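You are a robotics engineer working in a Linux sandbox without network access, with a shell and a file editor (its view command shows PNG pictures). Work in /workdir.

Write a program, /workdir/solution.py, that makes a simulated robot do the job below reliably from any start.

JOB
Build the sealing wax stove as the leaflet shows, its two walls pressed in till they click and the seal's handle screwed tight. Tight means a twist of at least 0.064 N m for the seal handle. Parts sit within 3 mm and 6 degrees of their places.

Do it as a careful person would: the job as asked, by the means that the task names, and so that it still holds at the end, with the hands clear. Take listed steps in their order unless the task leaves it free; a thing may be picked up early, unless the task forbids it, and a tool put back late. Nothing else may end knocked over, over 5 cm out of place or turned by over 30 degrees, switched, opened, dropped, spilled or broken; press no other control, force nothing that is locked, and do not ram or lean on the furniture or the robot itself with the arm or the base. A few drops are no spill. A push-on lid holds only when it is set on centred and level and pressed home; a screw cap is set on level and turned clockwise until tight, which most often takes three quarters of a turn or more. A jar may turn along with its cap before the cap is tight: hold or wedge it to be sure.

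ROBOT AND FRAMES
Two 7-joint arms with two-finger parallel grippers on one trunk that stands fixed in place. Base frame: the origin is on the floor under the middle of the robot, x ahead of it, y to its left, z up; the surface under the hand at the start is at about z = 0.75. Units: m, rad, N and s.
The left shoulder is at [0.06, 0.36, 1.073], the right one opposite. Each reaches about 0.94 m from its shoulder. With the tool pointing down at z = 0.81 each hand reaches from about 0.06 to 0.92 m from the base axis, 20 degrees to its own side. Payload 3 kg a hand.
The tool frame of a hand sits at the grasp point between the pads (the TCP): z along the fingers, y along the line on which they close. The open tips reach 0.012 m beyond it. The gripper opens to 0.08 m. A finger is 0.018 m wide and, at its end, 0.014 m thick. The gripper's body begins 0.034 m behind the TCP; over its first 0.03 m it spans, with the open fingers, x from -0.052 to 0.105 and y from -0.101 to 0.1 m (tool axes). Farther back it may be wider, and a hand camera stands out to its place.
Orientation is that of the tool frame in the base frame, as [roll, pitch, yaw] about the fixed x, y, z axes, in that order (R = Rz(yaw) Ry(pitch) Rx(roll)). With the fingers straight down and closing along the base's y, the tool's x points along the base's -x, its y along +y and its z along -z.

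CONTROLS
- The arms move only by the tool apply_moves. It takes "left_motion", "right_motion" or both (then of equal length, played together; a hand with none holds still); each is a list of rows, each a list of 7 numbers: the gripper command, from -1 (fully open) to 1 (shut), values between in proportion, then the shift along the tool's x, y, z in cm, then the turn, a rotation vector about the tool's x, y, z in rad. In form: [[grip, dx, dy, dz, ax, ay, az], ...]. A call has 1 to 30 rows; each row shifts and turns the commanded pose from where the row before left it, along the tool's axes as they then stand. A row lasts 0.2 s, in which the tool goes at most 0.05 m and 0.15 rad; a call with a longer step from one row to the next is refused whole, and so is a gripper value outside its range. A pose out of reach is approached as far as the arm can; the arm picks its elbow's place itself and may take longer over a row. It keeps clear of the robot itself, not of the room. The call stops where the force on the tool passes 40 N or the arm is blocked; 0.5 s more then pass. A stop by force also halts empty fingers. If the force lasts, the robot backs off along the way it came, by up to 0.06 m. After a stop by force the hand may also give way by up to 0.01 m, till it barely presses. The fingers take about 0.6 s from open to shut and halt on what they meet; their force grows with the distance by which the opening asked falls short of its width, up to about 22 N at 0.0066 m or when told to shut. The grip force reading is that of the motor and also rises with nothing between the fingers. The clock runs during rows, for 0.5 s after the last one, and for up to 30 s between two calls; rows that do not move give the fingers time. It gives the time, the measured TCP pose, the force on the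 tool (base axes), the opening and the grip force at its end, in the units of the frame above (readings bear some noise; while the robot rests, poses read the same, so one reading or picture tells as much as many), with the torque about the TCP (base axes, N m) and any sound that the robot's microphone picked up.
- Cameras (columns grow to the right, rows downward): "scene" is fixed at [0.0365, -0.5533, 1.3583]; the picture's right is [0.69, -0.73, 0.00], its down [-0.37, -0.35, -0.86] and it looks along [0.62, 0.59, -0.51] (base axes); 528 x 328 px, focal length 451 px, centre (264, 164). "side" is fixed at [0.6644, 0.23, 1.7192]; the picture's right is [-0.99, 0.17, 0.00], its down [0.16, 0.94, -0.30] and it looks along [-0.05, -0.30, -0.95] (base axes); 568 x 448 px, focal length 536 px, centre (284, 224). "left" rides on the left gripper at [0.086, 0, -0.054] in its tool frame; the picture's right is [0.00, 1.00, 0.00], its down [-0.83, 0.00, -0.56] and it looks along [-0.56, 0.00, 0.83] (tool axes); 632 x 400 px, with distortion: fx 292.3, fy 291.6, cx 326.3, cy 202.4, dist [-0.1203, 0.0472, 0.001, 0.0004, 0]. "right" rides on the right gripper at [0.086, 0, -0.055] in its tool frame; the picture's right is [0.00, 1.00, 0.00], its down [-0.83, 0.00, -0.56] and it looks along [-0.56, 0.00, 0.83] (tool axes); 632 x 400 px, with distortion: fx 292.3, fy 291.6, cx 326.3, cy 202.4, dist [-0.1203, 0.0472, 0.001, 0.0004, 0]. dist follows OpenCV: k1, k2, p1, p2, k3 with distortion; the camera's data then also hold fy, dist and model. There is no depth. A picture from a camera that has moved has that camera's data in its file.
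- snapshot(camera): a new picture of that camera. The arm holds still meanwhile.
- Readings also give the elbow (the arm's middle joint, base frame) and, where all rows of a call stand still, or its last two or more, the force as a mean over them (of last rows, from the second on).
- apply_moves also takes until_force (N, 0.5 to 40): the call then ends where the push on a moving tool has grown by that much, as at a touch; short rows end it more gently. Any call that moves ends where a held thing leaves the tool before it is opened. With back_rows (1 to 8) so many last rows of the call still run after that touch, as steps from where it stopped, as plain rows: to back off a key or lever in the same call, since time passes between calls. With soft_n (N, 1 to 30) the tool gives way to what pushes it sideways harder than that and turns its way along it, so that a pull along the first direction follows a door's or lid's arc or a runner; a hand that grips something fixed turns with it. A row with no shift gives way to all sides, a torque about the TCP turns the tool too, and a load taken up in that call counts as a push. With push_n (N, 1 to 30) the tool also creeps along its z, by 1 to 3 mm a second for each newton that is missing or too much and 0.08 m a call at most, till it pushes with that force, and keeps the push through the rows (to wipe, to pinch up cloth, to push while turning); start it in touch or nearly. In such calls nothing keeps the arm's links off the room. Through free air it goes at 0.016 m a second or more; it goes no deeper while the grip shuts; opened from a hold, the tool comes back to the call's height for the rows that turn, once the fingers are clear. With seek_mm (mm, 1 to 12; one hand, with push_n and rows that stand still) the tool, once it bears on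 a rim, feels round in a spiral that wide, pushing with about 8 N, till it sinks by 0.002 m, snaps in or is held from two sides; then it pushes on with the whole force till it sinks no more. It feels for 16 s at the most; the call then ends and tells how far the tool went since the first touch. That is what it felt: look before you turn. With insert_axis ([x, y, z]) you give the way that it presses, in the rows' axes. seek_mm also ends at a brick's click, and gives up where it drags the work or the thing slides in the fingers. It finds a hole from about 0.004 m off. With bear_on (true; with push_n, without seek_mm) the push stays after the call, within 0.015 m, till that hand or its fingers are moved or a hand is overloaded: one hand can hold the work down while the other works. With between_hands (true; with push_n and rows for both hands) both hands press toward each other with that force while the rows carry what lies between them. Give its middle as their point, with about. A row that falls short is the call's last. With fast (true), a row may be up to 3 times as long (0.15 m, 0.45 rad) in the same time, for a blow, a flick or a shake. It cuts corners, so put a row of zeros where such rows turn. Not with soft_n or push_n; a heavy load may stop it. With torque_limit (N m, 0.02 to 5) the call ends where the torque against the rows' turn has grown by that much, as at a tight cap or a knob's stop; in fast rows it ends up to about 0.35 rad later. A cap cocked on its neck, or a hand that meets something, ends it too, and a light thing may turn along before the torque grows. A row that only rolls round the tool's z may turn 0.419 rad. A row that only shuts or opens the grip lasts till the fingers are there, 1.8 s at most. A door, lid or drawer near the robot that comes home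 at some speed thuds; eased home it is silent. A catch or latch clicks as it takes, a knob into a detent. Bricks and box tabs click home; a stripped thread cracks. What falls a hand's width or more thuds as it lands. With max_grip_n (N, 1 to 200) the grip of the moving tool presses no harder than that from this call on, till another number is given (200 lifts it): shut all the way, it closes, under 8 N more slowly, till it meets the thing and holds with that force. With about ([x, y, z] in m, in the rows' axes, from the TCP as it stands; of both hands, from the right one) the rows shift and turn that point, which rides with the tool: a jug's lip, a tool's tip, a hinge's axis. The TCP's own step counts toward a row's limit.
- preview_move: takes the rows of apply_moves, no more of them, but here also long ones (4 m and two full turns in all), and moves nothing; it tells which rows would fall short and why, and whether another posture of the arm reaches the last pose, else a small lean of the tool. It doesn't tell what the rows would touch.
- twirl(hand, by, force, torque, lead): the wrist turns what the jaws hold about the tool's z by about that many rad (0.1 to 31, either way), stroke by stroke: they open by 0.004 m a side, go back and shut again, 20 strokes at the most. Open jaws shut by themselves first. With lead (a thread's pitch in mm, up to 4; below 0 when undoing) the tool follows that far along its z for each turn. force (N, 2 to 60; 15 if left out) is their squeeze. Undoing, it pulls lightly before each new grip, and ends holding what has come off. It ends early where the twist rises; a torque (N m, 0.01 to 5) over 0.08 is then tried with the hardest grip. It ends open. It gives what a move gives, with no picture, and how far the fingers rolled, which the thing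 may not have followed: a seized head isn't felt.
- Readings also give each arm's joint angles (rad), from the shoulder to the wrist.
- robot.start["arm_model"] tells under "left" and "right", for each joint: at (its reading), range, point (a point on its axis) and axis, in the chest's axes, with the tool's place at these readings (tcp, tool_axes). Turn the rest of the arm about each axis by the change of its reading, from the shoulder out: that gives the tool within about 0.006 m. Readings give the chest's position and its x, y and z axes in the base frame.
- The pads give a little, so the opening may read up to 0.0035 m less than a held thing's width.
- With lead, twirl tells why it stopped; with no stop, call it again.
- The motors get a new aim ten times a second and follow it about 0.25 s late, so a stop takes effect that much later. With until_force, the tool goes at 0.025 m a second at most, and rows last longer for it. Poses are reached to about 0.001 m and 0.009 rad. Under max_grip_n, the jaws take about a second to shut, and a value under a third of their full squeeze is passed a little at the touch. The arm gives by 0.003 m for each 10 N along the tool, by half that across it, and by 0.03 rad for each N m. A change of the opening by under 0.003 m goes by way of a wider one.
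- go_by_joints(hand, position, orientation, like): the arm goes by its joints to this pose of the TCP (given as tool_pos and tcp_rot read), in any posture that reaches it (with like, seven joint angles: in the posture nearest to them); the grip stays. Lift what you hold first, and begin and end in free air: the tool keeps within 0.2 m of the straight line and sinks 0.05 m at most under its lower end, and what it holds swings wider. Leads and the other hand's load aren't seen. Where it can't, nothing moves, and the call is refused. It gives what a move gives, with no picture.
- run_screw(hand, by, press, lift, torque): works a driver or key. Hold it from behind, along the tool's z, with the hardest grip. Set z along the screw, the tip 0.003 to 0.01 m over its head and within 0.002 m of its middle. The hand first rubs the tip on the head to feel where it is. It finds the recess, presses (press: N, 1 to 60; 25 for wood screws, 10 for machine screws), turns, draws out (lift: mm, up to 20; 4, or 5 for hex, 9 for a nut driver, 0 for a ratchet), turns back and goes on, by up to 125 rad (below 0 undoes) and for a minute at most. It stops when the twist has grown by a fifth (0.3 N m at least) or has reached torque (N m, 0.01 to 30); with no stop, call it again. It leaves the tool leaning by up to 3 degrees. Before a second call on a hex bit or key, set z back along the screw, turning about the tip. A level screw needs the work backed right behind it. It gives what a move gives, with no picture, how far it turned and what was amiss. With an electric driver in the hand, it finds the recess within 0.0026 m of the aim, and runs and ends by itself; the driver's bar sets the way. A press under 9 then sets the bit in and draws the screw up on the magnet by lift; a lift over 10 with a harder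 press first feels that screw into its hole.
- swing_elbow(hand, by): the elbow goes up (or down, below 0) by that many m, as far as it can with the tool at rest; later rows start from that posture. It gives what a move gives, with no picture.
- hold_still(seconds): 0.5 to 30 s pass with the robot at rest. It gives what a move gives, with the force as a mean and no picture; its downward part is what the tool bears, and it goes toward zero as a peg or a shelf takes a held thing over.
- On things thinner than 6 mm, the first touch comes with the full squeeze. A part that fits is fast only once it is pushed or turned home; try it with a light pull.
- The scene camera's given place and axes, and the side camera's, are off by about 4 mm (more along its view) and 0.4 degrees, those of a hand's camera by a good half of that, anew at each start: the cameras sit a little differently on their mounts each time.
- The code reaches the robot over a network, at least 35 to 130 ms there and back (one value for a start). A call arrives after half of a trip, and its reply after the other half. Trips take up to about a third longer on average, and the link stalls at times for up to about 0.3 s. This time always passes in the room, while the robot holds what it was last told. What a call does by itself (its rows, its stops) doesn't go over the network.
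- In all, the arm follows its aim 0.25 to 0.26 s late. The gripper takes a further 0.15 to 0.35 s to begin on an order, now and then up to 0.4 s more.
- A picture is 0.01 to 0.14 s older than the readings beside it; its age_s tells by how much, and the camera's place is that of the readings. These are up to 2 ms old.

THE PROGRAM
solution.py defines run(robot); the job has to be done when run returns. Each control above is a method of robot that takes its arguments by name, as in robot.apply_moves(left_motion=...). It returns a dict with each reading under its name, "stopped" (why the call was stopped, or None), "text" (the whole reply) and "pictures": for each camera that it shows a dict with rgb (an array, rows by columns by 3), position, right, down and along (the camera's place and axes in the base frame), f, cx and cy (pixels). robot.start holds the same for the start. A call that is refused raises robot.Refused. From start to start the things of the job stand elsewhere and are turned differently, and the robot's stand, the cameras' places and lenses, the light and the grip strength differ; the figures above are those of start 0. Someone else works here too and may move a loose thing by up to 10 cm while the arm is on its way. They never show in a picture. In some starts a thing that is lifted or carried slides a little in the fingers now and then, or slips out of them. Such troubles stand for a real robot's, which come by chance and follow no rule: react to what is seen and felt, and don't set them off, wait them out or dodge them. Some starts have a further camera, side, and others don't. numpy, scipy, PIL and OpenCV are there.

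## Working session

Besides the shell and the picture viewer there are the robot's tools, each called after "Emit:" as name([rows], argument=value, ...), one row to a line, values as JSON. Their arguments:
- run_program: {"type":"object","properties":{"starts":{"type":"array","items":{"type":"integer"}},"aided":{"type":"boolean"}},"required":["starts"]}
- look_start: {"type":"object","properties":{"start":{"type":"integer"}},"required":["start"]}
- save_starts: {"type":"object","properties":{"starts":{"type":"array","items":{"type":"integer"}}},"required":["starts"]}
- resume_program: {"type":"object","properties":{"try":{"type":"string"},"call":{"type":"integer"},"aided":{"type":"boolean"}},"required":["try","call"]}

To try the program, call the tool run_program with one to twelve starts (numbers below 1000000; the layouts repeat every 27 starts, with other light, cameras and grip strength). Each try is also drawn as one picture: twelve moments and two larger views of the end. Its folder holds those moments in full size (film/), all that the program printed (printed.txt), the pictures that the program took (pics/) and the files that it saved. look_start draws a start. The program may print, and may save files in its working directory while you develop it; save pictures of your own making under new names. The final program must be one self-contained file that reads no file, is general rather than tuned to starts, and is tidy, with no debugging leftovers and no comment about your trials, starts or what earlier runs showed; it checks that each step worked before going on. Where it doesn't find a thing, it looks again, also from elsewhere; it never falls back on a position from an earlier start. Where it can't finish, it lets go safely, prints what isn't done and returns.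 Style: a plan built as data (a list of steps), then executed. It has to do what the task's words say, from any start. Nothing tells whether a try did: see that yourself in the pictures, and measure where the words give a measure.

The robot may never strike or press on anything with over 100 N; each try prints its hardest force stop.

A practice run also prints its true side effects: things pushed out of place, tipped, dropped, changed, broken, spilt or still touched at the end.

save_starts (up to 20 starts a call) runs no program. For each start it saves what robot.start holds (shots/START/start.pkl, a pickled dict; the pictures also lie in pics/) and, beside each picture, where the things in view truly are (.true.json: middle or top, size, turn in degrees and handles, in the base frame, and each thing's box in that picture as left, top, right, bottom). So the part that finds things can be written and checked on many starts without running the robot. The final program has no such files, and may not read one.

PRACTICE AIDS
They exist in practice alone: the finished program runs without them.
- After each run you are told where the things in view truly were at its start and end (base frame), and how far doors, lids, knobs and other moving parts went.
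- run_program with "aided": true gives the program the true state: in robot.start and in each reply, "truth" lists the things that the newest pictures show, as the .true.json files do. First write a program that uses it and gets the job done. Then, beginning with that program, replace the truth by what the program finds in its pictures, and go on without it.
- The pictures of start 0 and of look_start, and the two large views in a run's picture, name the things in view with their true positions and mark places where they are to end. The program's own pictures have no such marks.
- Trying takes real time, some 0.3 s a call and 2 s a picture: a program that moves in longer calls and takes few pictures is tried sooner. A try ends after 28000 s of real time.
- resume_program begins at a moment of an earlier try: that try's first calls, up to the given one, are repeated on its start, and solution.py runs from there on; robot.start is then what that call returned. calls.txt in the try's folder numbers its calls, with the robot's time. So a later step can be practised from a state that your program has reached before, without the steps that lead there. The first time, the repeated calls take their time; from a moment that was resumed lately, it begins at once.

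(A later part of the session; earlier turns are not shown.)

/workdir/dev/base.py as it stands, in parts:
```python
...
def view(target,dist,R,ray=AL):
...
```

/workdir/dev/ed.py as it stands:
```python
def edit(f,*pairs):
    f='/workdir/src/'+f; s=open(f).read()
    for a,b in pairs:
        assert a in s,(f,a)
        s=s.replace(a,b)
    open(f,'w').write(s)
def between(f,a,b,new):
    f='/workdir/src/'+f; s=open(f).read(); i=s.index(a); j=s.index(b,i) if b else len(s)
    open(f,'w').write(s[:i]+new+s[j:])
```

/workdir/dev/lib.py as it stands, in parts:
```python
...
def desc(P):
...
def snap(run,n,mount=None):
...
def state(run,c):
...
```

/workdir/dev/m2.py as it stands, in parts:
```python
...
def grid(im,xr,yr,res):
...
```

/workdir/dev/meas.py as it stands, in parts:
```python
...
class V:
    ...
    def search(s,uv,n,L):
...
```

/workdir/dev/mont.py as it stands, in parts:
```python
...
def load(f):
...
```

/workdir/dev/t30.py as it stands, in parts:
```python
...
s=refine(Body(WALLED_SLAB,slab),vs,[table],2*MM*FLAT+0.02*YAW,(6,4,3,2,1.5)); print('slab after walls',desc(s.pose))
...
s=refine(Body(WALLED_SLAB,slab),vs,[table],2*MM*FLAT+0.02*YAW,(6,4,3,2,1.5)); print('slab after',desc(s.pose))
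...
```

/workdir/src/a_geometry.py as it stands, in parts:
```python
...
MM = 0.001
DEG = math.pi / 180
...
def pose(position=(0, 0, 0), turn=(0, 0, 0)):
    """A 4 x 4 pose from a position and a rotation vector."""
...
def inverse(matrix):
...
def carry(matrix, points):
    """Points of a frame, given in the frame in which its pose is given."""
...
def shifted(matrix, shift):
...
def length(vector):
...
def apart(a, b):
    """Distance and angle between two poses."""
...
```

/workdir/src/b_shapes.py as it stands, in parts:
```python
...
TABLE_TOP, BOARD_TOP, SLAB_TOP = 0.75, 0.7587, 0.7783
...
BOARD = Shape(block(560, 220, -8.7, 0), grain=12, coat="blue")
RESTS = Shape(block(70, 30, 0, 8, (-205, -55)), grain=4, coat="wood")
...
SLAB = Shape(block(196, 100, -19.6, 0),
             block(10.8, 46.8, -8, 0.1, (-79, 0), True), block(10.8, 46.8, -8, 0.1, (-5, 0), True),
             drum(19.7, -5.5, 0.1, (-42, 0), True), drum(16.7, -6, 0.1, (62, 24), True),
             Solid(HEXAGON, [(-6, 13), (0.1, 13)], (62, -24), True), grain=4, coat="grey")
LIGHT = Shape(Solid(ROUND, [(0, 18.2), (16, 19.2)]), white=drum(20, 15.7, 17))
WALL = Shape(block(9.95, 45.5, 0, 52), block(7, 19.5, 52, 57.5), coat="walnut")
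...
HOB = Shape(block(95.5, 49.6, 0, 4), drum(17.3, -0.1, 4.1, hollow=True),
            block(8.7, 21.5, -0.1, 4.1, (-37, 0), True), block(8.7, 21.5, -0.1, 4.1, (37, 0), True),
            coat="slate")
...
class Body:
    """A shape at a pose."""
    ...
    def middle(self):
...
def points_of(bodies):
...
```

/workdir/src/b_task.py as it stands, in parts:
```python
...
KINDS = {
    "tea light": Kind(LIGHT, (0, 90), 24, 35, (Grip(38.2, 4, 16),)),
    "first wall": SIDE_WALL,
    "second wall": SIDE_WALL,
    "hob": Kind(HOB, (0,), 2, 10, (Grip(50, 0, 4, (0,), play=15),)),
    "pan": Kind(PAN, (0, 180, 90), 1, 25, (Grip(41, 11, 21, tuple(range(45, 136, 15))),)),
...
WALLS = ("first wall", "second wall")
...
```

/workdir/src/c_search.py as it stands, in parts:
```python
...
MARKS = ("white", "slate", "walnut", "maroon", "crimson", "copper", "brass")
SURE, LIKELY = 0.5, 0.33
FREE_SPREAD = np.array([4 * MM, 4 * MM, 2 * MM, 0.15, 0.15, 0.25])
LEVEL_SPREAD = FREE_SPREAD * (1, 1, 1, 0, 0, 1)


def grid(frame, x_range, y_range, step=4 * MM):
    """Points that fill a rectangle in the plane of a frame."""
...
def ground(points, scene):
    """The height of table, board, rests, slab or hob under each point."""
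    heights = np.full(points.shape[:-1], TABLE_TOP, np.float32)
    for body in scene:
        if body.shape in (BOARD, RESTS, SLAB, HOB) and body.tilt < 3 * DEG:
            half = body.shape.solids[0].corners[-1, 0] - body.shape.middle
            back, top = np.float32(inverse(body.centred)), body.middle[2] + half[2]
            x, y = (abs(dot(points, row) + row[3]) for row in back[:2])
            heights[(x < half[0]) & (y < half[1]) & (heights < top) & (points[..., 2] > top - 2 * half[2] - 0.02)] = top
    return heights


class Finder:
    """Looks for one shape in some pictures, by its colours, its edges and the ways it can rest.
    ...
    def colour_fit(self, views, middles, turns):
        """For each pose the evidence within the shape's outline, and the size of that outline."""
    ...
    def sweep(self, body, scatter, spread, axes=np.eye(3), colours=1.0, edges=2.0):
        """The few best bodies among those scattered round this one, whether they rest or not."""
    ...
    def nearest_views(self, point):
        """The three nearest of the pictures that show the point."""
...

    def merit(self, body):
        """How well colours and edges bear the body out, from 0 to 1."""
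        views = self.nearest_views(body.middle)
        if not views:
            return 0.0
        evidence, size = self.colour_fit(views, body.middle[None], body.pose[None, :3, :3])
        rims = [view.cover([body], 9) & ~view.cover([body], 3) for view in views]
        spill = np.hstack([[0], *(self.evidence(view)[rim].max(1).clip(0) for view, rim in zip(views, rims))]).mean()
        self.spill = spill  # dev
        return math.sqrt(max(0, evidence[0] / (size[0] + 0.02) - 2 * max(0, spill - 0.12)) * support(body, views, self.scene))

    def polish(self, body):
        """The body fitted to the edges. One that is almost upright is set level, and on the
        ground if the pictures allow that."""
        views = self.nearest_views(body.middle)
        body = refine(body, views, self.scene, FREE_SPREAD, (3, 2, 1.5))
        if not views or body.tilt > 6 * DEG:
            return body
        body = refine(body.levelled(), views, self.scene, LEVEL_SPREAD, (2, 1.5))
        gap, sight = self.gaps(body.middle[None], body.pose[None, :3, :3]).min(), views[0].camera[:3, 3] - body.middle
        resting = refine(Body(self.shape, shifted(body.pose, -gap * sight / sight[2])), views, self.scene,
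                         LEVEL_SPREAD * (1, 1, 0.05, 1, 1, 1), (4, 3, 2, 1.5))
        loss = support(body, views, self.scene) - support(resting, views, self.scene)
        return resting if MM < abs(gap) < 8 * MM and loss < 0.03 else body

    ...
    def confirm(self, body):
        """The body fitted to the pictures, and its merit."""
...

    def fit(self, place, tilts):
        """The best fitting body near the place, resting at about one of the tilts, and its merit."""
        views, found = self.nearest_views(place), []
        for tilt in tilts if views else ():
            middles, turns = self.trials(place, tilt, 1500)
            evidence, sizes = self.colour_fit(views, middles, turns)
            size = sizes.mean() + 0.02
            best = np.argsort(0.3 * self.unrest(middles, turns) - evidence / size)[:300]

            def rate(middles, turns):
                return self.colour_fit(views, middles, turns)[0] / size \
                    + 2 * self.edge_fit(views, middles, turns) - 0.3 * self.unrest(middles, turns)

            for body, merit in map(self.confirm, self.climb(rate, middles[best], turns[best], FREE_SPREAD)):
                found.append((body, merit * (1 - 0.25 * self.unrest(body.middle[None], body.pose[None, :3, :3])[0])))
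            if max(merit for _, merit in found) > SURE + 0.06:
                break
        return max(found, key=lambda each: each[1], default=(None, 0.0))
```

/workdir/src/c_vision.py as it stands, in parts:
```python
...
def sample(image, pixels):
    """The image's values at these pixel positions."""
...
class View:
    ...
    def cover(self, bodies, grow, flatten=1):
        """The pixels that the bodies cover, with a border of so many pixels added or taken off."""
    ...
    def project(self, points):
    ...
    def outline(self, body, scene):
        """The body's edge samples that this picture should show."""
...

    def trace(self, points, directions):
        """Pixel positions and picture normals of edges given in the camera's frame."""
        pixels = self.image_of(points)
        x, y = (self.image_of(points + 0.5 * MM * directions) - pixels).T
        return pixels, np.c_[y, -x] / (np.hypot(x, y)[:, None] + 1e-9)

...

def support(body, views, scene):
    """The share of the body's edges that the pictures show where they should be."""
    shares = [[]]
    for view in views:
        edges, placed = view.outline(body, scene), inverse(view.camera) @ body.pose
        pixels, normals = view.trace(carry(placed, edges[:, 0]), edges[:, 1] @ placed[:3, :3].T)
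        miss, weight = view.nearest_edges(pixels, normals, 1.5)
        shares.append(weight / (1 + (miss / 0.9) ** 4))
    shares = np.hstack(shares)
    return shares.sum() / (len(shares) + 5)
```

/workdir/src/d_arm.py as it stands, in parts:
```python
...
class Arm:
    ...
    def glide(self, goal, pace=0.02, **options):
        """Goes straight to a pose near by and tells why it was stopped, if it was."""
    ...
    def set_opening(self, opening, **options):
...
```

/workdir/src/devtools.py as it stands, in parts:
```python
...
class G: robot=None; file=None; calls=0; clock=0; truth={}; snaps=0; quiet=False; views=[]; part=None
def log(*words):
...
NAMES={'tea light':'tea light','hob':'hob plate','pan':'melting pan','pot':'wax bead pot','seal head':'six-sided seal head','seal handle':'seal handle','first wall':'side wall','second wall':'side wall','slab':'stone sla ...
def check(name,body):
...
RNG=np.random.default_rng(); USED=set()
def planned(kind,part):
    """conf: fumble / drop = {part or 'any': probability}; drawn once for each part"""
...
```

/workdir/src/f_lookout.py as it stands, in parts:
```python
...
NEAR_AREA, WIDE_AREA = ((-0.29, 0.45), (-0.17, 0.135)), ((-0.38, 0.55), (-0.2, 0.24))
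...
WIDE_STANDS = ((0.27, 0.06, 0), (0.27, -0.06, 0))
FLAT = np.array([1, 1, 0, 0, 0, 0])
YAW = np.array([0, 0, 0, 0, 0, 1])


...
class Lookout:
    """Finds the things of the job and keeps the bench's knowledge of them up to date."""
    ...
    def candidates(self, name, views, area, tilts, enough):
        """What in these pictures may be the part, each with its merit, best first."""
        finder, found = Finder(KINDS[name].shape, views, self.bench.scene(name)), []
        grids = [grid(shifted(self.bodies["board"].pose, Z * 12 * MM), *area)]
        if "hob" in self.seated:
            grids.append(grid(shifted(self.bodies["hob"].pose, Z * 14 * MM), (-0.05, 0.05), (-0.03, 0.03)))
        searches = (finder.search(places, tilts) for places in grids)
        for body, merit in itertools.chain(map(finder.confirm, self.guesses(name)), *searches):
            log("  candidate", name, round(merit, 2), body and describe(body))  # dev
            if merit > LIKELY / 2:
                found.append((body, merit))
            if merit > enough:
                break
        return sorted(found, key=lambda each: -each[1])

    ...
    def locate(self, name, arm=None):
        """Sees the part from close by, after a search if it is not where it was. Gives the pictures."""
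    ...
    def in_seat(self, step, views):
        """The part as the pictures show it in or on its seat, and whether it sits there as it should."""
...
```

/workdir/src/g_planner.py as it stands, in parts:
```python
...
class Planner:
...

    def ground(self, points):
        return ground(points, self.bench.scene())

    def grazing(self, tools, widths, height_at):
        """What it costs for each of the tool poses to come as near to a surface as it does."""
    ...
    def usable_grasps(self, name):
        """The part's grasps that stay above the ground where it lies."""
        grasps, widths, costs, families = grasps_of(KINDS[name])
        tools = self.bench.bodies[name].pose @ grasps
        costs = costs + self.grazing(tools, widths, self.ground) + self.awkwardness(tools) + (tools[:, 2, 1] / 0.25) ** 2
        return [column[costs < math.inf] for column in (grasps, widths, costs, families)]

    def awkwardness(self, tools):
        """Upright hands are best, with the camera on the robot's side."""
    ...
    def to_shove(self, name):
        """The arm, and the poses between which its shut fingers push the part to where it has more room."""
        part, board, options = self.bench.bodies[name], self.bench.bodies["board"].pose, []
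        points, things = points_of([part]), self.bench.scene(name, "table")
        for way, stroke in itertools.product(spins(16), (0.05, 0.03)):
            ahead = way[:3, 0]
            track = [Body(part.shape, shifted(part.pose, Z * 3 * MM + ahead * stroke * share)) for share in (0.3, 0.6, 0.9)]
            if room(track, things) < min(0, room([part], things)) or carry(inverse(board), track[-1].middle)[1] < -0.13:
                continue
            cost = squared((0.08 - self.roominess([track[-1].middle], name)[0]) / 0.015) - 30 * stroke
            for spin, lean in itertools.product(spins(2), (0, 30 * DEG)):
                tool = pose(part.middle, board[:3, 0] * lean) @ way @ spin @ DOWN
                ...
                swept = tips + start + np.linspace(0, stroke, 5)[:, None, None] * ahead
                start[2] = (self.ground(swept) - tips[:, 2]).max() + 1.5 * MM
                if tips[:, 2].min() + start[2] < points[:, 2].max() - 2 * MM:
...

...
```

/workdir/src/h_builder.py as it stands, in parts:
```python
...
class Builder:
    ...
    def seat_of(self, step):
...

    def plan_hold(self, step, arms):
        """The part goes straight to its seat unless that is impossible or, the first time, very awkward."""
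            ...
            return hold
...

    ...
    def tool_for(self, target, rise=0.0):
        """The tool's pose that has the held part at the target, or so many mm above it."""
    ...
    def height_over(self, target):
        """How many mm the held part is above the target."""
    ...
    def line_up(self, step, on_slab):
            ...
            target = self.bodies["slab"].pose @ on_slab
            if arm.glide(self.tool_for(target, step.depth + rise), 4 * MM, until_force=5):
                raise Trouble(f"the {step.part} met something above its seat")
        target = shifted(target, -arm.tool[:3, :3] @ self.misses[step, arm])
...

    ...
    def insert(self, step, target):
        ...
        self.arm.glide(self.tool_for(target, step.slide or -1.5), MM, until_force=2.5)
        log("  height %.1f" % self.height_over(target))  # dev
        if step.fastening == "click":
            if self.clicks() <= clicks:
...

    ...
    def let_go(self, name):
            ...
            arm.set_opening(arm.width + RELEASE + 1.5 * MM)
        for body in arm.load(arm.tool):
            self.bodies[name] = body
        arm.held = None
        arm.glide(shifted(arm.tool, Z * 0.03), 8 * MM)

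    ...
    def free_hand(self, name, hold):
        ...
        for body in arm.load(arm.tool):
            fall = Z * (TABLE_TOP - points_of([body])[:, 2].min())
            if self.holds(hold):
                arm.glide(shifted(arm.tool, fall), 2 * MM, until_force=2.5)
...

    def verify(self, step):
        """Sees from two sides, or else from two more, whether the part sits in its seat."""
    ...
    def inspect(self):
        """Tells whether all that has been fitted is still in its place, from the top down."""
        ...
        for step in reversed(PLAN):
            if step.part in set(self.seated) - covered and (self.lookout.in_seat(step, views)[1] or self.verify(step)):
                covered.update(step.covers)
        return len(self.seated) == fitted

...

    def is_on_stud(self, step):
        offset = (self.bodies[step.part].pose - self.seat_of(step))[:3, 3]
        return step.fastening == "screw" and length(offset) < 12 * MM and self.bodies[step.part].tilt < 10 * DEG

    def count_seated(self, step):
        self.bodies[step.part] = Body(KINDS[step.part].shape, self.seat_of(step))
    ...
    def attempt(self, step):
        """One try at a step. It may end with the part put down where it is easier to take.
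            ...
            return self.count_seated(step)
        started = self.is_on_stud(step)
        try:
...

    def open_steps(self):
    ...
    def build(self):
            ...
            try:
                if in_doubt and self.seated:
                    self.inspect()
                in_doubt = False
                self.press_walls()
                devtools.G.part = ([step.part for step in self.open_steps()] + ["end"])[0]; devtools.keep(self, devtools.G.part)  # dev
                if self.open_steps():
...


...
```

View /tmp/a.png

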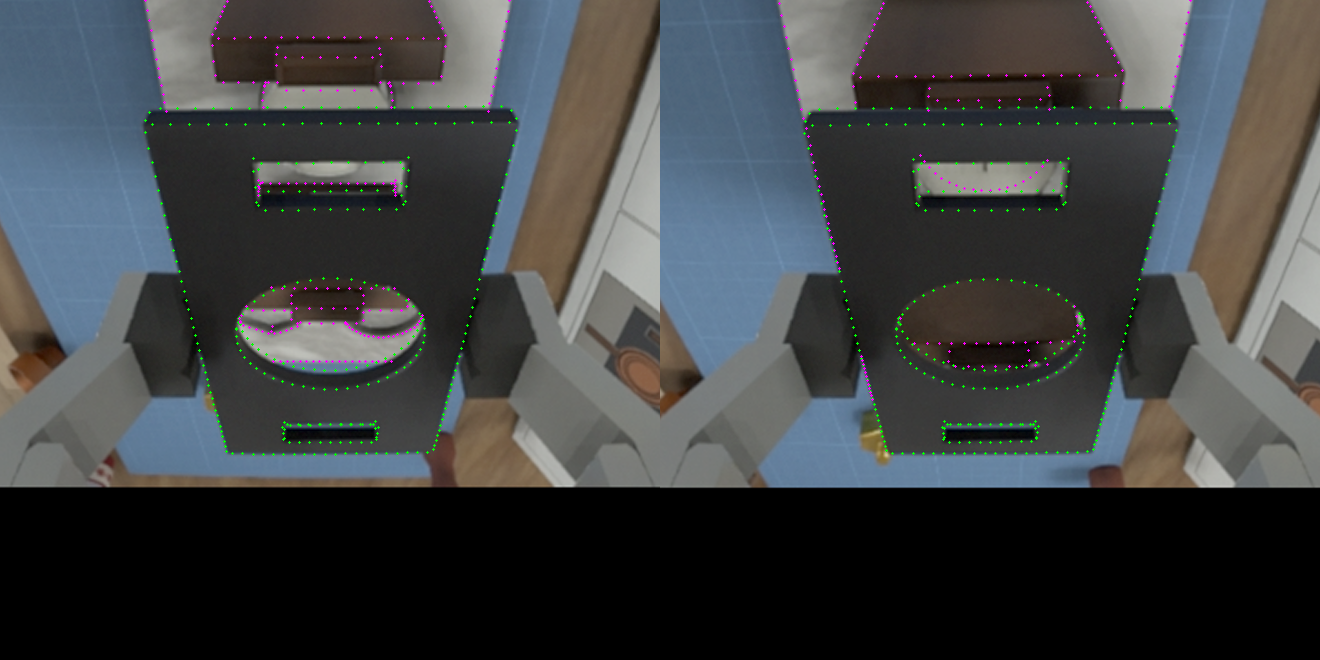

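```bash
cd /workdir && sed -n '/STATE hob/,/VERIFY hob/p' runs/021_start44/log.txt | head -26 | cut -c1-200; for d in runs/02[012]_*; do echo -n "${d#runs/} "; sed -n '/STATE hob/,/VERIFY hob/p' $d/log.txt | grep -E "PICK|over rim|height|VERIFY" | head -4 | sed -E 's/^ *[0-9.]+ c[0-9]+ s[0-9]+ +//; s/PICK hob (.).*w50 \([^)]*\) T[0-9.]+ /\1 /; s/VERIFY hob share//' | tr '\n' '|' | cut -c1-220; echo; done
```

```text
 207.8 c139 s34 STATE hob call 139 cpu 54
 221.9 c146 s36   candidate hob 0.48 (544.3 207.4 767.0) T0.0 y-88.3
 221.9 c146 s36   candidate hob 0.48 (544.3 207.4 767.0) T0.0 y-88.3
 221.9 c146 s36   candidate hob 0.48 (544.3 207.4 767.0) T0.0 y-88.3
 221.9 c146 s36   candidate hob 0.48 (544.3 207.4 767.0) T0.0 y-88.3
 221.9 c146 s36   candidate hob -0.01 (561.5 19.4 806.0) T49.8 y-98.2
 233.7 c152 s38   candidate hob 0.46 (544.1 207.4 767.0) T0.0 y-88.2
 233.7 c152 s38   candidate hob 0.46 (544.1 207.4 767.0) T0.0 y-88.2
 233.7 c152 s38   candidate hob 0.46 (544.1 207.4 767.0) T0.0 y-88.2
 233.7 c152 s38   candidate hob 0.46 (544.1 207.4 767.0) T0.0 y-88.2
 233.7 c152 s38   candidate hob -0.0 (349.5 197.3 750.4) T0.9 y-174.4
 233.7 c152 s38     TRUTH hob err [ 1.1 -0.6  0. ] tilt 0/0 yaw -88/-88.0
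 233.7 c152 s38 PICK hob right cost 1.6 (544.1 207.4 773.0) T180.0 y-88.2 w50 (634.0 47.7 828.3) T180.0 y-88.2 
 248.9 c156 s39   still there hob 0.42 [-0.9  0.7  0. ]
 251.2 c157 s39    > apply r {'until_force': 4}   z772.5 F [0.4, -0.3, -0.2] M [0.0, 0.0, 0.01] w65.5
 252.8 c158 s39    > apply r {'max_grip_n': 15}   z772.5 F [-1.0, -0.5, 0.4] M [-0.02, 0.03, -0.02] w49.5
 257.4 c162 s40   load [0.34 0.35 0.35] moved [-1.9 -0.4 -0.1] [0.2 0.1 0.1]
 257.4 c162 s40     TRUTH hob err [0.7 1.7 0.2] tilt 0/0 yaw -88/-88.0
 257.4 c162 s40   slab 0.72 (634.5 5.6 778.3) T0.0 y-88.4
 260.0 c163 s40    > apply r {'until_force': 5}   z844.4 F [-0.5, 0.9, -0.4] M [0.01, 0.02, 0.0] w49.5
 260.0 c164 s41   load [0.5  0.35 0.31] moved [ 0.3 -0.1  0.4] [ 0.3 -0.   0. ]
 260.0 c164 s41     TRUTH hob err [ 0.2  1.7 -0.4] tilt 0/0 yaw -88/-88.0
 260.0 c164 s41   slab 0.8 (634.7 5.4 778.3) T0.0 y-88.4
 262.2 c165 s41    > apply r {'until_force': 5}   z836.6 F [0.0, -0.1, -1.7] M [-0.01, 0.02, 0.0] w49.5
 266.6 c169 s41   over rim (633.6 48.1 830.4) T0.2 y-88.5 target (633.5 47.4 822.3) T0.0 y-88.4
 268.1 c170 s41    > apply r {'until_force': 2.5}   z834.2 F [0.4, 0.7, -0.4] M [0.02, 0.01, -0.01] w49.5
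020_start13 r y-89.9 |over rim (573.7 21.9 831.2) T0.3 y89.9 target (574.1 22.0 822.3) T0.0 y89.8|height 5.2| 0.66 [-0.6  0.5 -0.1] [0.2 0.2 0.4]|

020_start15 r y-90.3 |over rim (580.4 43.1 832.3) T0.1 y89.9 target (580.5 43.1 822.3) T0.0 y89.5|height 5.2| 0.67 [ 0.1 -0.3 -0.2] [-0.3  0.1 -0.3]|

020_start16 r y-89.6 |over rim (675.4 -67.2 829.8) T0.3 y-89.2 target (675.6 -67.6 822.3) T0.0 y-89.1|height 5.5| 0.68 [-0.4 -0.4 -0.6] [-0.8  0.1 -0.2]|

020_start2 r y-97.7 |over rim (561.5 -30.1 831.1) T0.3 y-97.6 target (561.7 -30.0 822.3) T0.0 y-97.8|height 5.9| 0.55 [-0.   0.2 -1. ] [-0.3  0.1  0.5]|

020_start4 r y-89.8 |over rim (574.2 -28.5 830.1) T0.4 y89.7 target (574.1 -28.2 822.3) T0.0 y89.7|height 5.3| 0.67 [ 0.3  0.  -0.5] [-0.1  0.  -0.1]|

020_start5 r y-90.6 |over rim (590.0 -70.4 829.7) T0.0 y-90.2 target (589.5 -70.1 822.3) T0.0 y-90.4|height 5.8| 0.57 [-0.1  0.4 -0.6] [ 1.6 -0.1 -0.1]|

020_start6 r y-88.0 |over rim (623.3 -8.4 829.4) T0.1 y-87.7 target (623.0 -8.6 822.3) T0.0 y-87.6|height 6.2| 0.69 [ 0.4  0.5 -0.5] [-0.2  0.2  0. ]|

020_start7 r y-90.3 |over rim (639.7 24.5 829.7) T0.1 y-90.9 target (639.3 24.7 822.3) T0.0 y-90.7|height 5.1| 0.64 [ 0.5  0.5 -0.4] [0.4 0.3 0.1]|

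021_start28 r y-85.4 |over rim (459.8 86.9 830.8) T0.2 y-85.4 target (460.1 87.0 822.3) T0.0 y-85.8|height 5.6| 0.65 [ 0.2 -0.4 -0.5] [ 0.8 -0.2  0. ]|

021_start35 r y-170.7 |over rim (492.6 -111.3 830.0) T0.3 y-170.4 target (492.6 -110.9 822.3) T0.0 y-170.4|height 4.9| 0.58 [ 0.9  0.1 -0.3] [ 0.8  0.4 -0.1]|

021_start39 l y-171.6 |over rim (537.8 -50.7 830.2) T0.0 y8.1 target (538.1 -50.7 822.3) T0.0 y8.4|height 6.1| 0.67 [-0.   0.4 -0.3] [ 0.8  0.5 -0.1]|

021_start44 r y-88.2 |over rim (633.6 48.1 830.4) T0.2 y-88.5 target (633.5 47.4 822.3) T0.0 y-88.4|height 6.1| 0.40 [ 2.  -1.2  1.9] [0.4 3.3 1.5]|

021_start46 l y90.2 |over rim (684.6 133.3 829.5) T0.2 y-89.9 target (684.5 133.5 822.3) T0.0 y-90.2|height 6.1| 0.51 [ 0.5  0.5 -0.2] [ 1.8 -0.5  0.6]|

021_start47 l y88.7 |over rim (682.0 -33.6 830.4) T0.4 y88.4 target (682.2 -33.5 822.3) T0.0 y88.6|height 5.6| 0.64 [0.1 0.1 0.2] [ 0.4 -0.  -0.4]|

021_start48 r y-90.2 |over rim (524.4 121.8 830.3) T0.2 y-90.1 target (524.7 121.6 822.3) T0.0 y-90.2|height 6.0| 0.68 [-0.5  0.3 -0.7] [-0.6  0.   0. ]|

021_start53 r y-92.8 |over rim (524.8 -10.0 831.3) T0.3 y87.4 target (524.9 -9.8 822.3) T0.0 y87.3|height 5.2| 0.68 [ 0.3  0.5 -0.2] [-0.1  0.4  0.4]|

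022_start27 
022_start36 r y-95.5 |over rim (612.2 -97.2 829.3) T0.4 y-95.6 target (612.6 -97.1 822.3) T0.0 y-95.6|height 6.2| 0.57 [-4.2  0.7  3.2] [11.7 -0.1 -0.6]|

022_start45 l y90.7 |over rim (714.1 -16.0 830.7) T0.4 y90.2 target (714.5 -15.9 822.3) T0.0 y90.4|height 5.7| 0.60 [-3.2 -0.   4. ] [11.2 -0.2  0.5]|

022_start49 l y101.8 |over rim (746.5 18.8 829.8) T0.1 y-78.1 target (746.5 18.8 822.3) T0.0 y-78.3|height 5.8| 0.55 [-0.9 -3.7  5.8] [ 0.6  0.1 -0.3]|

022_start50 l y-91.3 |over rim (676.3 124.3 829.0) T0.3 y-91.3 target (675.7 124.1 822.3) T0.0 y-91.6|height 6.2| 0.66 [-0.3 -0.4 -0.2] [ 0.1 -0.1  0.5]|

022_start51 l y-179.4 |VERIFY second wall share 0.37 [ 0.5 -0.1  0.3] [ 1.  -1.2 -0.2]|VERIFY first wall share 0.62 [-0.1  0.2 -0.1] [0.1 0.3 0.8]|VERIFY tea light share 0.56 [-0.2 -0.2 -0. ] [ 1.9  3.1 -0.3]|
```

```bash
cd /workdir && cat > dev/t28.py <<'E'
"""edge-only comb for the light over the slab: seated light as the unknown; empty slab for false positives"""
from lib import *
import re,devtools; devtools.G.quiet=True
for d in sorted(sum([glob.glob('/workdir/runs/%s*'%r) for r in sys.argv[1:]],[])):
    run=d.split('/')[-1]; L=open(d+'/log.txt').read()
    m=re.search(r'c(\d+) s(\d+) VERIFY tea light share (\S+)',L)
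    if not m or not glob.glob(d+'/state%03d.pkl'%int(m.group(1))): continue
    c,n=int(m.group(1)),int(m.group(2)); B=state(run,c)['bodies']; true=B['tea light']
    scene=[b for k,b in B.items() if k!='tea light']; out=[]
    for views,dz in (([snap(run,n-1),snap(run,n)],-5.5),([snap(run,n-2-3),snap(run,6),snap(run,7),snap(run,8)][1:],0)):
        f=Finder(LIGHT,views,scene); t=time.time(); res=[]
        for p in grid(shifted(B['slab'].pose,Z*dz*MM),(-0.075,0.08),(-0.022,0.03),0.045).reshape(-1,3):
            b=f.sweep(Body(LIGHT,pose(p)),0.017*FLAT,0.6*FREE_SPREAD*(1,1,1,1,1,0),colours=0)[0]
            b=f.polish(b); vs=f.nearest_views(b.middle); e,s=f.colour_fit(vs,b.middle[None],b.pose[None,:3,:3])
            res.append((b,support(b,vs,scene),float(e[0]/(s[0]+.02))))
        good=[(round(m,2),round(e,2)) for b,m,e in res if length(b.middle-true.middle)<3*MM]; bad=sorted([(m,e,desc(inverse(B['slab'].pose)@b.pose)) for b,m,e in res if length(b.middle-true.middle)>=3*MM and b.tilt<20*DEG] or [(0,0,'')])
        out.append('good %s bad %.2f %.2f %s t%.0f'%(np.array(good).tolist(),*bad[-1],time.time()-t))
    f=Finder(LIGHT,views,scene); b=f.polish(true); out.append('empty seat %.2f %s'%(support(b,f.nearest_views(b.middle),scene),((b.middle-true.middle)*1000).round()))
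    print(run[9:],' | '.join(out),flush=True)
E
cd dev && timeout 570 python t28.py 021 020
```

```text
13 good [[0.43, -0.44], [0.43, -0.44], [0.58, -0.44], [0.44, -0.44], [0.45, -0.44], [0.43, -0.44]] bad 0.21 -0.54 (47.4 -29.0 -8.6) tilt 11.9 yaw 89.6 t1 | good [[0.35, -0.58]] bad 0.37 -0.58 (-43.5 -2.7 -9.1) tilt 16.9 yaw 87.2 t2 | empty seat 0.31 [-2.  0. -4.]
15 good [[0.44, -0.45], [0.44, -0.45], [0.55, -0.45], [0.45, -0.45], [0.46, -0.45]] bad 0.25 -0.68 (62.1 26.5 -1.9) tilt 8.8 yaw 88.8 t1 | good [[0.37, -0.59]] bad 0.35 -0.58 (-45.3 -3.7 -7.9) tilt 16.8 yaw 92.6 t2 | empty seat 0.33 [-3.  1. -5.]
16 good [[0.6, -0.62], [0.61, -0.62], [0.6, -0.62], [0.61, -0.62]] bad 0.21 -0.56 (-20.4 -30.7 -3.7) tilt 12.9 yaw 89.4 t1 | good [] bad 0.32 -0.59 (-45.2 -4.3 -8.4) tilt 9.0 yaw 94.3 t2 | empty seat 0.31 [-3.  1. -4.]
2 good [[0.56, -0.42], [0.57, -0.42], [0.57, -0.42], [0.56, -0.42], [0.56, -0.42]] bad 0.22 -0.54 (46.5 -34.1 -7.2) tilt 13.1 yaw 97.6 t1 | good [[0.32, -0.59], [0.21, -0.56]] bad 0.30 -0.56 (-45.2 -3.7 -5.8) tilt 9.0 yaw 99.6 t2 | empty seat 0.32 [-2.  0. -5.]
4 good [[0.45, -0.5], [0.45, -0.5], [0.44, -0.5], [0.45, -0.5]] bad 0.27 -0.63 (60.2 21.9 -2.2) tilt 19.6 yaw 93.2 t1 | good [[0.35, -0.62]] bad 0.35 -0.61 (-42.1 -3.6 -8.8) tilt 15.3 yaw 89.0 t2 | empty seat 0.24 [-2.  0. -3.]
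5 good [[0.47, -0.42], [0.47, -0.42], [0.44, -0.42], [0.44, -0.42]] bad 0.23 -0.54 (-20.5 -30.5 -4.4) tilt 11.2 yaw 93.4 t1 | good [[0.31, -0.58]] bad 0.26 -0.65 (61.5 -32.5 1.0) tilt 8.7 yaw 91.4 t2 | empty seat 0.22 [-1. -0. -6.]
6 good [[0.51, -0.44], [0.45, -0.44], [0.46, -0.44], [0.5, -0.44]] bad 0.24 -0.61 (-19.4 -30.7 -3.5) tilt 12.6 yaw 86.2 t1 | good [[0.35, -0.6], [0.37, -0.61]] bad 0.32 -0.59 (-45.2 -2.4 -8.3) tilt 8.3 yaw 92.6 t2 | empty seat 0.29 [-2.  1. -3.]
28 good [[0.52, -0.54], [0.52, -0.54], [0.51, -0.54], [0.52, -0.54], [0.52, -0.54]] bad 0.36 -0.92 (58.0 30.6 -4.8) tilt 16.4 yaw -91.3 t1 | good [[0.25, -0.66], [0.22, -0.62], [0.35, -0.66]] bad 0.35 -0.63 (-45.1 2.1 -9.1) tilt 15.6 yaw -94.3 t2 | empty seat 0.20 [-2. -0. -3.]
35 good [[0.44, -0.41], [0.48, -0.41], [0.48, -0.41], [0.46, -0.41]] bad 0.23 -0.51 (-20.2 27.2 -8.6) tilt 19.6 yaw -7.0 t1 | good [[0.38, -0.64], [0.4, -0.66]] bad 0.41 -0.64 (-45.0 -0.9 -8.1) tilt 18.9 yaw -9.5 t2 | empty seat 0.33 [-1.  0. -3.]
39 good [[0.59, -0.67], [0.54, -0.67], [0.54, -0.67], [0.58, -0.67]] bad 0.34 -0.35 (64.0 -30.2 -3.9) tilt 12.0 yaw -8.9 t1 | good [[0.38, -0.73], [0.24, -0.72]] bad 0.39 -0.73 (-43.3 0.8 -8.5) tilt 0.0 yaw -6.4 t2 | empty seat 0.35 [-1.  0. -3.]
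44 good [[0.52, -0.44], [0.43, -0.44], [0.43, -0.44], [0.42, -0.44], [0.47, -0.44]] bad 0.29 -0.62 (60.8 22.6 -3.7) tilt 19.4 yaw 90.4 t1 | good [] bad 0.32 -0.57 (-45.4 -3.9 -5.9) tilt 9.1 yaw 88.6 t2 | empty seat 0.29 [-3.  1. -3.]
46 good [[0.45, -0.52], [0.45, -0.52], [0.48, -0.52], [0.46, -0.52]] bad 0.24 -0.59 (38.5 16.1 0.6) tilt 7.0 yaw 90.1 t1 | good [[0.37, -0.6], [0.37, -0.6]] bad 0.28 -0.59 (-42.9 -3.6 -7.9) tilt 7.2 yaw 94.5 t2 | empty seat 0.23 [-1.  0. -4.]
47 good [[0.56, -0.38], [0.57, -0.38], [0.48, -0.38], [0.55, -0.38], [0.55, -0.38]] bad 0.30 -0.60 (65.6 23.6 -6.9) tilt 14.3 yaw 87.4 t1 | good [[0.32, -0.57], [0.24, -0.57]] bad 0.39 -0.57 (-43.3 -1.7 -11.0) tilt 13.1 yaw 93.3 t2 | empty seat 0.32 [-1.  0. -4.]
48 good [[0.47, -0.42], [0.47, -0.43], [0.48, -0.43], [0.46, -0.43], [0.47, -0.43]] bad 0.27 -0.54 (48.2 -33.1 -7.9) tilt 11.1 yaw 86.2 t1 | good [] bad 0.47 -0.56 (-45.2 -2.3 -10.1) tilt 16.3 yaw 92.1 t2 | empty seat 0.22 [-2.  1. -2.]
53 good [[0.51, -0.44], [0.48, -0.45], [0.48, -0.44], [0.49, -0.44]] bad 0.28 -0.55 (36.4 16.9 -0.8) tilt 11.2 yaw 92.4 t1 | good [[0.35, -0.59], [0.35, -0.59], [0.4, -0.59]] bad 0.41 -0.57 (-45.0 -1.9 -8.6) tilt 19.5 yaw 91.5 t2 | empty seat 0.35 [-1.  1. -4.]
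```

```bash
cd /workdir && PYTHONPATH=dev python - <<'E'
from ed import *
edit('c_vision.py',
('''    def trace(self, points, directions):''','''    def lines(self, body):
        """The pixels on the edges that the body would show if nothing hid it."""
        edges = self.outline(body, [])
        ends = self.project(carry(body.pose, edges[:, :1] + edges[:, 1:2] * [[-2 * MM], [2 * MM]]))
        return cv2.polylines(np.zeros(self.rgb.shape[:2], np.float32), np.int32(ends.round()), False, 1, 3)

    def trace(self, points, directions):'''),
('''def support(body, views, scene):
    """The share of the body's edges that the pictures show where they should be."""
''','''def support(body, views, scene, rivals=()):
    """The share of the body's edges that the pictures show where they should be.
    Those that a rival body would explain as well do not count."""
'''),
('''        shares.append(weight / (1 + (miss / 0.9) ** 4))
''','''        own = sum((sample(view.lines(rival), pixels) for rival in rivals), 0 * miss) < 0.5
        shares.append((weight / (1 + (miss / 0.9) ** 4))[own])
'''))
E
sed -i "s/res.append((b,support(b,vs,scene),/res.append((b,support(b,vs,scene,[B['slab']]),/; s/support(b,f.nearest_views(b.middle),scene),/support(b,f.nearest_views(b.middle),scene,[B['slab']]),/; s/ and b.tilt<20\*DEG//; s/good=\[(round(m,2),round(e,2))/good=[round(m,2)/" dev/t28.py; cd dev && timeout 570 python t28.py 021 020
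```

```text
13 good [0.43, 0.44, 0.63, 0.44, 0.44, 0.44] bad 0.16 -0.65 (63.7 28.8 -4.0) tilt 14.8 yaw 91.1 t1 | good [0.06] bad 0.20 -0.59 (-40.1 -3.6 -7.1) tilt 25.8 yaw 86.9 t2 | empty seat 0.16 [-2.  0. -4.]
15 good [0.41, 0.4, 0.57, 0.42, 0.43] bad 0.16 -0.68 (62.1 26.5 -1.9) tilt 8.8 yaw 88.8 t1 | good [0.17] bad 0.28 -0.58 (-45.1 -3.8 -7.0) tilt 16.4 yaw 94.3 t2 | empty seat 0.24 [-3.  1. -5.]
16 good [0.62, 0.64, 0.62, 0.62] bad 0.12 -0.64 (63.3 28.5 -3.2) tilt 15.5 yaw 89.6 t1 | good [] bad 0.19 -0.60 (-38.8 -2.8 -7.9) tilt 27.7 yaw 87.6 t2 | empty seat 0.12 [-3.  1. -4.]
2 good [0.6, 0.6, 0.6, 0.59, 0.6] bad 0.15 -0.61 (62.7 25.1 -2.8) tilt 10.6 yaw 94.8 t1 | good [0.01, 0.1] bad 0.13 -0.56 (-44.2 -3.5 -7.2) tilt 9.6 yaw 100.3 t2 | empty seat 0.13 [-2.  0. -5.]
4 good [0.44, 0.43, 0.45, 0.43] bad 0.20 -0.67 (61.5 25.4 -0.4) tilt 9.4 yaw 88.9 t1 | good [0.1] bad 0.16 -0.61 (-42.1 -3.6 -8.8) tilt 15.3 yaw 89.0 t2 | empty seat 0.11 [-2.  0. -3.]
5 good [0.46, 0.47, 0.41, 0.42] bad 0.14 -0.54 (63.0 27.7 -3.0) tilt 15.0 yaw 92.5 t1 | good [0.1] bad 0.15 -0.59 (-40.4 -5.0 -6.8) tilt 25.8 yaw 82.3 t2 | empty seat 0.08 [-1. -0. -6.]
6 good [0.48, 0.43, 0.43, 0.5] bad 0.15 -0.67 (63.0 27.9 -2.9) tilt 15.6 yaw 85.5 t1 | good [0.11, 0.12] bad 0.15 -0.59 (-45.2 -2.4 -8.3) tilt 8.3 yaw 92.6 t2 | empty seat 0.15 [-2.  1. -3.]
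28 good [0.54, 0.54, 0.53, 0.53, 0.53] bad 0.16 -0.92 (58.0 30.6 -4.8) tilt 16.4 yaw -91.3 t1 | good [0.07, 0.15, 0.03] bad 0.16 -0.63 (-45.1 2.1 -9.1) tilt 15.6 yaw -94.3 t2 | empty seat 0.06 [-2. -0. -3.]
35 good [0.44, 0.49, 0.48, 0.42] bad 0.29 -0.02 (74.6 -15.7 -2.1) tilt 28.5 yaw -9.6 t1 | good [0.2, 0.2] bad 0.18 -0.64 (-45.0 -0.9 -8.1) tilt 18.9 yaw -9.5 t2 | empty seat 0.21 [-1.  0. -3.]
39 good [0.59, 0.51, 0.51, 0.57] bad 0.14 -0.57 (72.5 22.0 -6.9) tilt 20.8 yaw -13.4 t1 | good [0.24, 0.14] bad 0.24 -0.37 (86.5 -32.4 3.7) tilt 23.6 yaw -4.2 t2 | empty seat 0.28 [-1.  0. -3.]
44 good [0.52, 0.41, 0.42, 0.4, 0.45] bad 0.12 -0.62 (60.8 22.6 -3.7) tilt 19.4 yaw 90.4 t1 | good [] bad 0.13 -0.57 (-45.6 -3.9 -5.6) tilt 10.6 yaw 87.5 t2 | empty seat 0.14 [-3.  1. -3.]
46 good [0.45, 0.46, 0.46, 0.45] bad 0.12 -0.67 (62.9 28.3 -2.7) tilt 17.3 yaw 91.0 t1 | good [0.19, 0.18] bad 0.23 -0.59 (-42.9 -3.6 -7.9) tilt 7.2 yaw 94.5 t2 | empty seat 0.10 [-1.  0. -4.]
47 good [0.6, 0.6, 0.47, 0.56, 0.57] bad 0.17 -0.65 (62.8 27.2 -2.5) tilt 13.6 yaw 94.1 t1 | good [0.12, 0.08] bad 0.14 -0.57 (-43.3 -1.7 -11.0) tilt 13.1 yaw 93.3 t2 | empty seat 0.16 [-1.  0. -4.]
48 good [0.42, 0.43, 0.44, 0.43, 0.43] bad 0.14 -0.69 (63.4 28.4 -3.2) tilt 14.5 yaw 92.8 t1 | good [] bad 0.24 -0.56 (-45.3 -3.4 -8.2) tilt 11.2 yaw 93.8 t2 | empty seat 0.15 [-2.  1. -2.]
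53 good [0.52, 0.46, 0.47, 0.47] bad 0.20 -0.55 (36.4 16.9 -0.8) tilt 11.2 yaw 92.4 t1 | good [0.1, 0.09, 0.12] bad 0.13 -0.61 (61.9 -31.8 0.3) tilt 10.1 yaw 90.6 t2 | empty seat 0.18 [-1.  1. -4.]
```

```bash
cd /workdir && PYTHONPATH=dev python - <<'E'
from ed import *
edit('c_vision.py',
('''def support(body, views, scene, rivals=()):
    """The share of the body's edges that the pictures show where they should be.
    Those that a rival body would explain as well do not count."""
''','''def support(body, views, scene):
    """The share of the body's edges that the pictures show where they should be.
    Those that the slab explains as well do not count."""
'''),
('''        own = sum((sample(view.lines(rival), pixels) for rival in rivals), 0 * miss) < 0.5
''','''        own = sum((sample(view.lines(other), pixels) for other in scene if other.shape is SLAB), 0 * miss) < 0.5
'''))
between('c_search.py','    def merit(self, body):','    def polish(','''    def merit(self, body):
        """How well colours and edges bear the body out, from 0 to 1."""
        views = self.nearest_views(body.middle)
        if not views:
            return 0.0
        evidence, size = self.colour_fit(views, body.middle[None], body.pose[None, :3, :3])
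        rims = [view.cover([body], 9) & ~view.cover([body], 3) for view in views]
        spill = np.hstack([[0], *(self.evidence(view)[rim].max(1).clip(0) for view, rim in zip(views, rims))]).mean()
        colours, edges = evidence[0] / (size[0] + 0.02) - 2 * max(0, spill - 0.12), support(body, views, self.scene)
        if self.shape in STONE_COLOURED and colours > -0.8 and ground(body.middle[None], self.scene)[0] > SLAB_TOP - MM:
            return edges
        return math.sqrt(max(0, colours) * edges)

''')
edit('c_search.py',
('''SURE, LIKELY = 0.5, 0.33
''','''STONE_COLOURED = (LIGHT, HOB)
SURE, LIKELY = 0.5, 0.33
'''),
('''    def fit(self, place, tilts):''','''    def comb(self, places):
        """Looks for the shape standing upright round each of the places, by its edges alone."""
        for place in places.reshape(-1, 3):
            yield self.confirm(self.sweep(Body(self.shape, pose(place)), 17 * MM * FLAT, 0.6 * FREE_SPREAD, colours=0)[0])

    def fit(self, place, tilts):'''),
('''LEVEL_SPREAD = FREE_SPREAD * (1, 1, 1, 0, 0, 1)
''','''LEVEL_SPREAD = FREE_SPREAD * (1, 1, 1, 0, 0, 1)
FLAT = np.array([1, 1, 0, 0, 0, 0])
YAW = np.array([0, 0, 0, 0, 0, 1])
'''))
edit('f_lookout.py',
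('''FLAT = np.array([1, 1, 0, 0, 0, 0])
YAW = np.array([0, 0, 0, 0, 0, 1])
''',''),
('''        searches = (finder.search(places, tilts) for places in grids)
''','''        searches = [finder.search(places, tilts) for places in grids]
        if finder.shape is LIGHT:
            searches.append(finder.comb(grid(self.bodies["slab"].pose, (-0.087, 0.1), (-0.03, 0.04), 0.03)))
'''))
edit('h_builder.py',
('''            fall = Z * (TABLE_TOP - points_of([body])[:, 2].min())
''','''            points = points_of([body])
            fall = Z * (self.planner.ground(points) - points[:, 2]).max()
'''))
E
cat > dev/t31.py <<'E'
"""candidates on recorded trouble"""
from lib import *
import devtools
def lookout(run,c):
    st=state(run,c); bench=types.SimpleNamespace(bodies=st['bodies']); bench.scene=lambda *w:[b for n,b in bench.bodies.items() if n not in w]
    L=Lookout(bench); L.seated[:]=st['seated']; return L
if __name__=='__main__':
  for run,c,snaps,name in (('022_start36',168,(42,43),'hob'),('022_start45',180,(46,47),'hob'),('022_start49',178,(46,47),'hob'),('022_start27',62,(18,19),'tea light'),('022_start27',62,(25,26,27,28,29),'tea light')):
    L=lookout(run,c); views=[snap(run,n) for n in snaps]; t=time.time(); print(run)
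    for forget in (0,1):
        if forget: del L.bodies[name]
        devtools.G.quiet=True
        print('  ',[(round(m,2),desc(b.pose)) for b,m in L.candidates(name,views,WIDE_AREA,KINDS[name].tilts,SURE)[:3]],'%.0f s'%(time.time()-t))
    print('   truth',[(t['centre'],t['tilt']) for t in views[0].truth if t['name']==devtools.NAMES[name]])
E
cd dev && python t31.py
```

```text
022_start36
   [(np.float64(0.59), '(612.9 -96.7 825.6) tilt 11.5 yaw -96.0')] 0 s
   [] 0 s
   truth [([0.613, -0.097, 0.827], 11)]
022_start45
   [(np.float64(0.61), '(714.1 -18.0 825.9) tilt 11.4 yaw -89.0')] 0 s
   [(np.float32(0.35), '(773.5 -19.3 783.6) tilt 51.4 yaw 118.2')] 1 s
   truth [([0.713, -0.019, 0.827], 11)]
022_start49
   [(np.float64(0.59), '(746.6 18.9 827.8) tilt 0.0 yaw -78.6')] 0 s
   [] 1 s
   truth [([0.746, 0.019, 0.83], 0)]
022_start27
   [(np.float64(0.51), '(698.4 -84.8 772.3) tilt 0.0 yaw -3.1')] 0 s
   [(np.float64(0.5), '(698.5 -84.9 772.3) tilt 0.0 yaw 24.9')] 1 s
   truth [([0.698, -0.084, 0.781], 0)]
022_start27
   [(np.float64(0.68), '(694.0 -84.3 776.1) tilt 14.1 yaw 6.1'), (np.float32(0.49), '(914.4 -285.3 769.9) tilt 92.2 yaw -7.3'), (np.float32(0.28), '(932.2 211.0 767.2) tilt 61.5 yaw -15.4')] 3 s
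   [(np.float64(0.68), '(697.0 -85.3 773.6) tilt 17.6 yaw 14.7'), (np.float32(0.48), '(915.0 -284.4 769.2) tilt 89.6 yaw 168.7'), (np.float32(0.26), '(887.5 217.9 756.6) tilt 33.4 yaw 63.6')] 6 s
   truth [([0.698, -0.084, 0.781], 0)]
```

```bash
cd /workdir && PYTHONPATH=dev python - <<'E'
from ed import *
edit('c_search.py',
('''"""The height of table, board, rests, slab or hob under each point."""''','''"""The height of the highest flat top under each point."""'''),
('(BOARD, RESTS, SLAB, HOB) and','(BOARD, RESTS, SLAB, WALL, HOB) and'))
edit('f_lookout.py',
('''        grids = [grid(shifted(self.bodies["board"].pose, Z * 12 * MM), *area)]
        if "hob" in self.seated:
            grids.append(grid(shifted(self.bodies["hob"].pose, Z * 14 * MM), (-0.05, 0.05), (-0.03, 0.03)))
        searches = [finder.search(places, tilts) for places in grids]
        if finder.shape is LIGHT:
            searches.append(finder.comb(grid(self.bodies["slab"].pose, (-0.087, 0.1), (-0.03, 0.04), 0.03)))
''','''        board, slab = self.bodies["board"].pose, self.bodies["slab"].pose
        searches = [finder.search(grid(shifted(board, Z * 12 * MM), *area), tilts)]
        if finder.shape is LIGHT:
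            searches.append(finder.comb(grid(slab, (-0.087, 0.1), (-0.03, 0.04), 0.03)))
        if set(WALLS) <= set(self.seated):
            searches.append(finder.search(grid(shifted(slab, Z * 55 * MM), (-0.095, 0.01), (-0.035, 0.035)), tilts))
'''))
edit('g_planner.py',
('''    def ground(self, points):
        return ground(points, self.bench.scene())

''',''),
('''        costs = costs + self.grazing(tools, widths, self.ground) + self.awkwardness(tools) + (tools[:, 2, 1] / 0.25) ** 2
''','''        costs = costs + self.awkwardness(tools) + (tools[:, 2, 1] / 0.25) ** 2
        costs += self.grazing(tools, widths, lambda points: ground(points, self.bench.scene(name)))
'''),
('(self.ground(swept) - tips[:, 2])','(ground(swept, things) - tips[:, 2])'))
edit('h_builder.py',
('self.planner.ground(points)','ground(points, self.bench.scene())'),
('''            if step.part in set(self.seated) - covered and (self.lookout.in_seat(step, views)[1] or self.verify(step)):
                covered.update(step.covers)
''','''            if step.part in set(self.seated) - covered and not self.lookout.in_seat(step, views)[1]:
                self.verify(step)
            if self.is_at_seat(step):
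                covered.update(step.covers)
'''),
('''    def is_on_stud(self, step):
        offset = (self.bodies[step.part].pose - self.seat_of(step))[:3, 3]
        return step.fastening == "screw" and length(offset) < 12 * MM and self.bodies[step.part].tilt < 10 * DEG

''',''),
('''    def plan_hold(self, step, arms):''','''    def is_at_seat(self, step):
        """Tells whether the part is known to be in its seat or just on top of it."""
        return {step.part, step.host} <= self.bodies.keys() and self.bodies[step.part].tilt < 15 * DEG \\
            and apart(self.bodies[step.part].pose, self.seat_of(step))[0] < 14 * MM

    def plan_hold(self, step, arms):'''),
('started = self.is_on_stud(step)','started = step.fastening == "screw" and self.is_at_seat(step)'),
('''                if in_doubt and self.seated:
                    self.inspect()
''','''                if in_doubt and self.seated:
                    for step in self.open_steps()[:1]:
                        self.lookout.locate(step.part)
                    self.inspect()
'''),
('''        log("  height %.1f" % self.height_over(target))  # dev
        if step.fastening == "click":''','''        log("  height %.1f" % self.height_over(target), "off", ((self.arm.load(self.arm.tool)[0].pose - target)[:2, 3] / MM).round(1))  # dev
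        check(step.part, self.arm.load(self.arm.tool)[0])  # dev
        if step.fastening == "click":'''),
('''        for body in arm.load(arm.tool):
            self.bodies[name] = body
''','''        for body in arm.load(arm.tool):
            self.bodies[name] = body
            check(name, body)  # dev
'''),
('''            if arm.glide(self.tool_for(target, step.depth + rise), 4 * MM, until_force=5):
''','''            devtools.drop_low(self, step, rise)  # dev
            if arm.glide(self.tool_for(target, step.depth + rise), 4 * MM, until_force=5):
'''))
s=open('src/devtools.py').read()
s+='''
def drop_low(B,step,rise):
    if rise!=10 or not planned('droplow',step.part): return
    arm=B.arm; goal=arm.tool.copy(); goal[:2,3]+=RNG.normal(size=2)*0.005; arm.glide(goal)
    log('DROP low',step.part); arm.set_opening(0.075); arm.set_opening(0); raise type(B).attempt.__globals__['Trouble']('dropped on purpose')
'''
open('src/devtools.py','w').write(s)
E
cd dev && python t31.py
```

```text
022_start36
   [(np.float64(0.59), '(612.9 -96.7 825.6) tilt 11.5 yaw -96.0')] 0 s
   [(np.float64(0.55), '(612.9 -96.7 825.6) tilt 11.4 yaw 84.0')] 1 s
   truth [([0.613, -0.097, 0.827], 11)]
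022_start45
   [(np.float64(0.61), '(714.1 -18.0 825.9) tilt 11.4 yaw -89.0')] 0 s
   [(np.float64(0.55), '(714.1 -18.0 825.9) tilt 11.4 yaw 91.0'), (np.float64(0.42), '(752.4 0.9 809.3) tilt 51.3 yaw 108.1')] 1 s
   truth [([0.713, -0.019, 0.827], 11)]
022_start49
   [(np.float64(0.59), '(746.6 18.9 827.8) tilt 0.0 yaw -78.6')] 0 s
   [(np.float64(0.5), '(746.6 18.9 827.8) tilt 0.0 yaw 101.4'), (np.float64(0.5), '(746.6 18.9 827.8) tilt 0.0 yaw 101.4')] 2 s
   truth [([0.746, 0.019, 0.83], 0)]
022_start27
   [(np.float64(0.51), '(698.4 -84.8 772.3) tilt 0.0 yaw 3.9'), (np.float64(0.45), '(698.5 -84.8 772.5) tilt 0.0 yaw 18.0')] 0 s
   [(np.float64(0.51), '(698.4 -84.8 772.3) tilt 0.0 yaw -6.9'), (np.float64(0.49), '(698.3 -84.8 772.4) tilt 0.0 yaw 9.1'), (np.float64(0.42), '(698.0 -84.4 772.9) tilt 0.0 yaw -6.4')] 1 s
   truth [([0.698, -0.084, 0.781], 0)]
022_start27
   [(np.float64(0.61), '(694.0 -84.4 775.4) tilt 11.4 yaw -1.5'), (np.float32(0.48), '(915.6 -284.6 768.9) tilt 90.8 yaw -8.8'), (np.float32(0.31), '(935.1 212.6 765.6) tilt 61.2 yaw 10.2')] 3 s
   [(np.float64(0.64), '(693.1 -84.9 776.9) tilt 10.7 yaw 6.6'), (np.float32(0.48), '(913.9 -285.5 770.1) tilt 92.2 yaw -10.4'), (np.float32(0.28), '(887.3 233.4 756.7) tilt 32.9 yaw 152.5')] 5 s
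   truth [([0.698, -0.084, 0.781], 0)]
```

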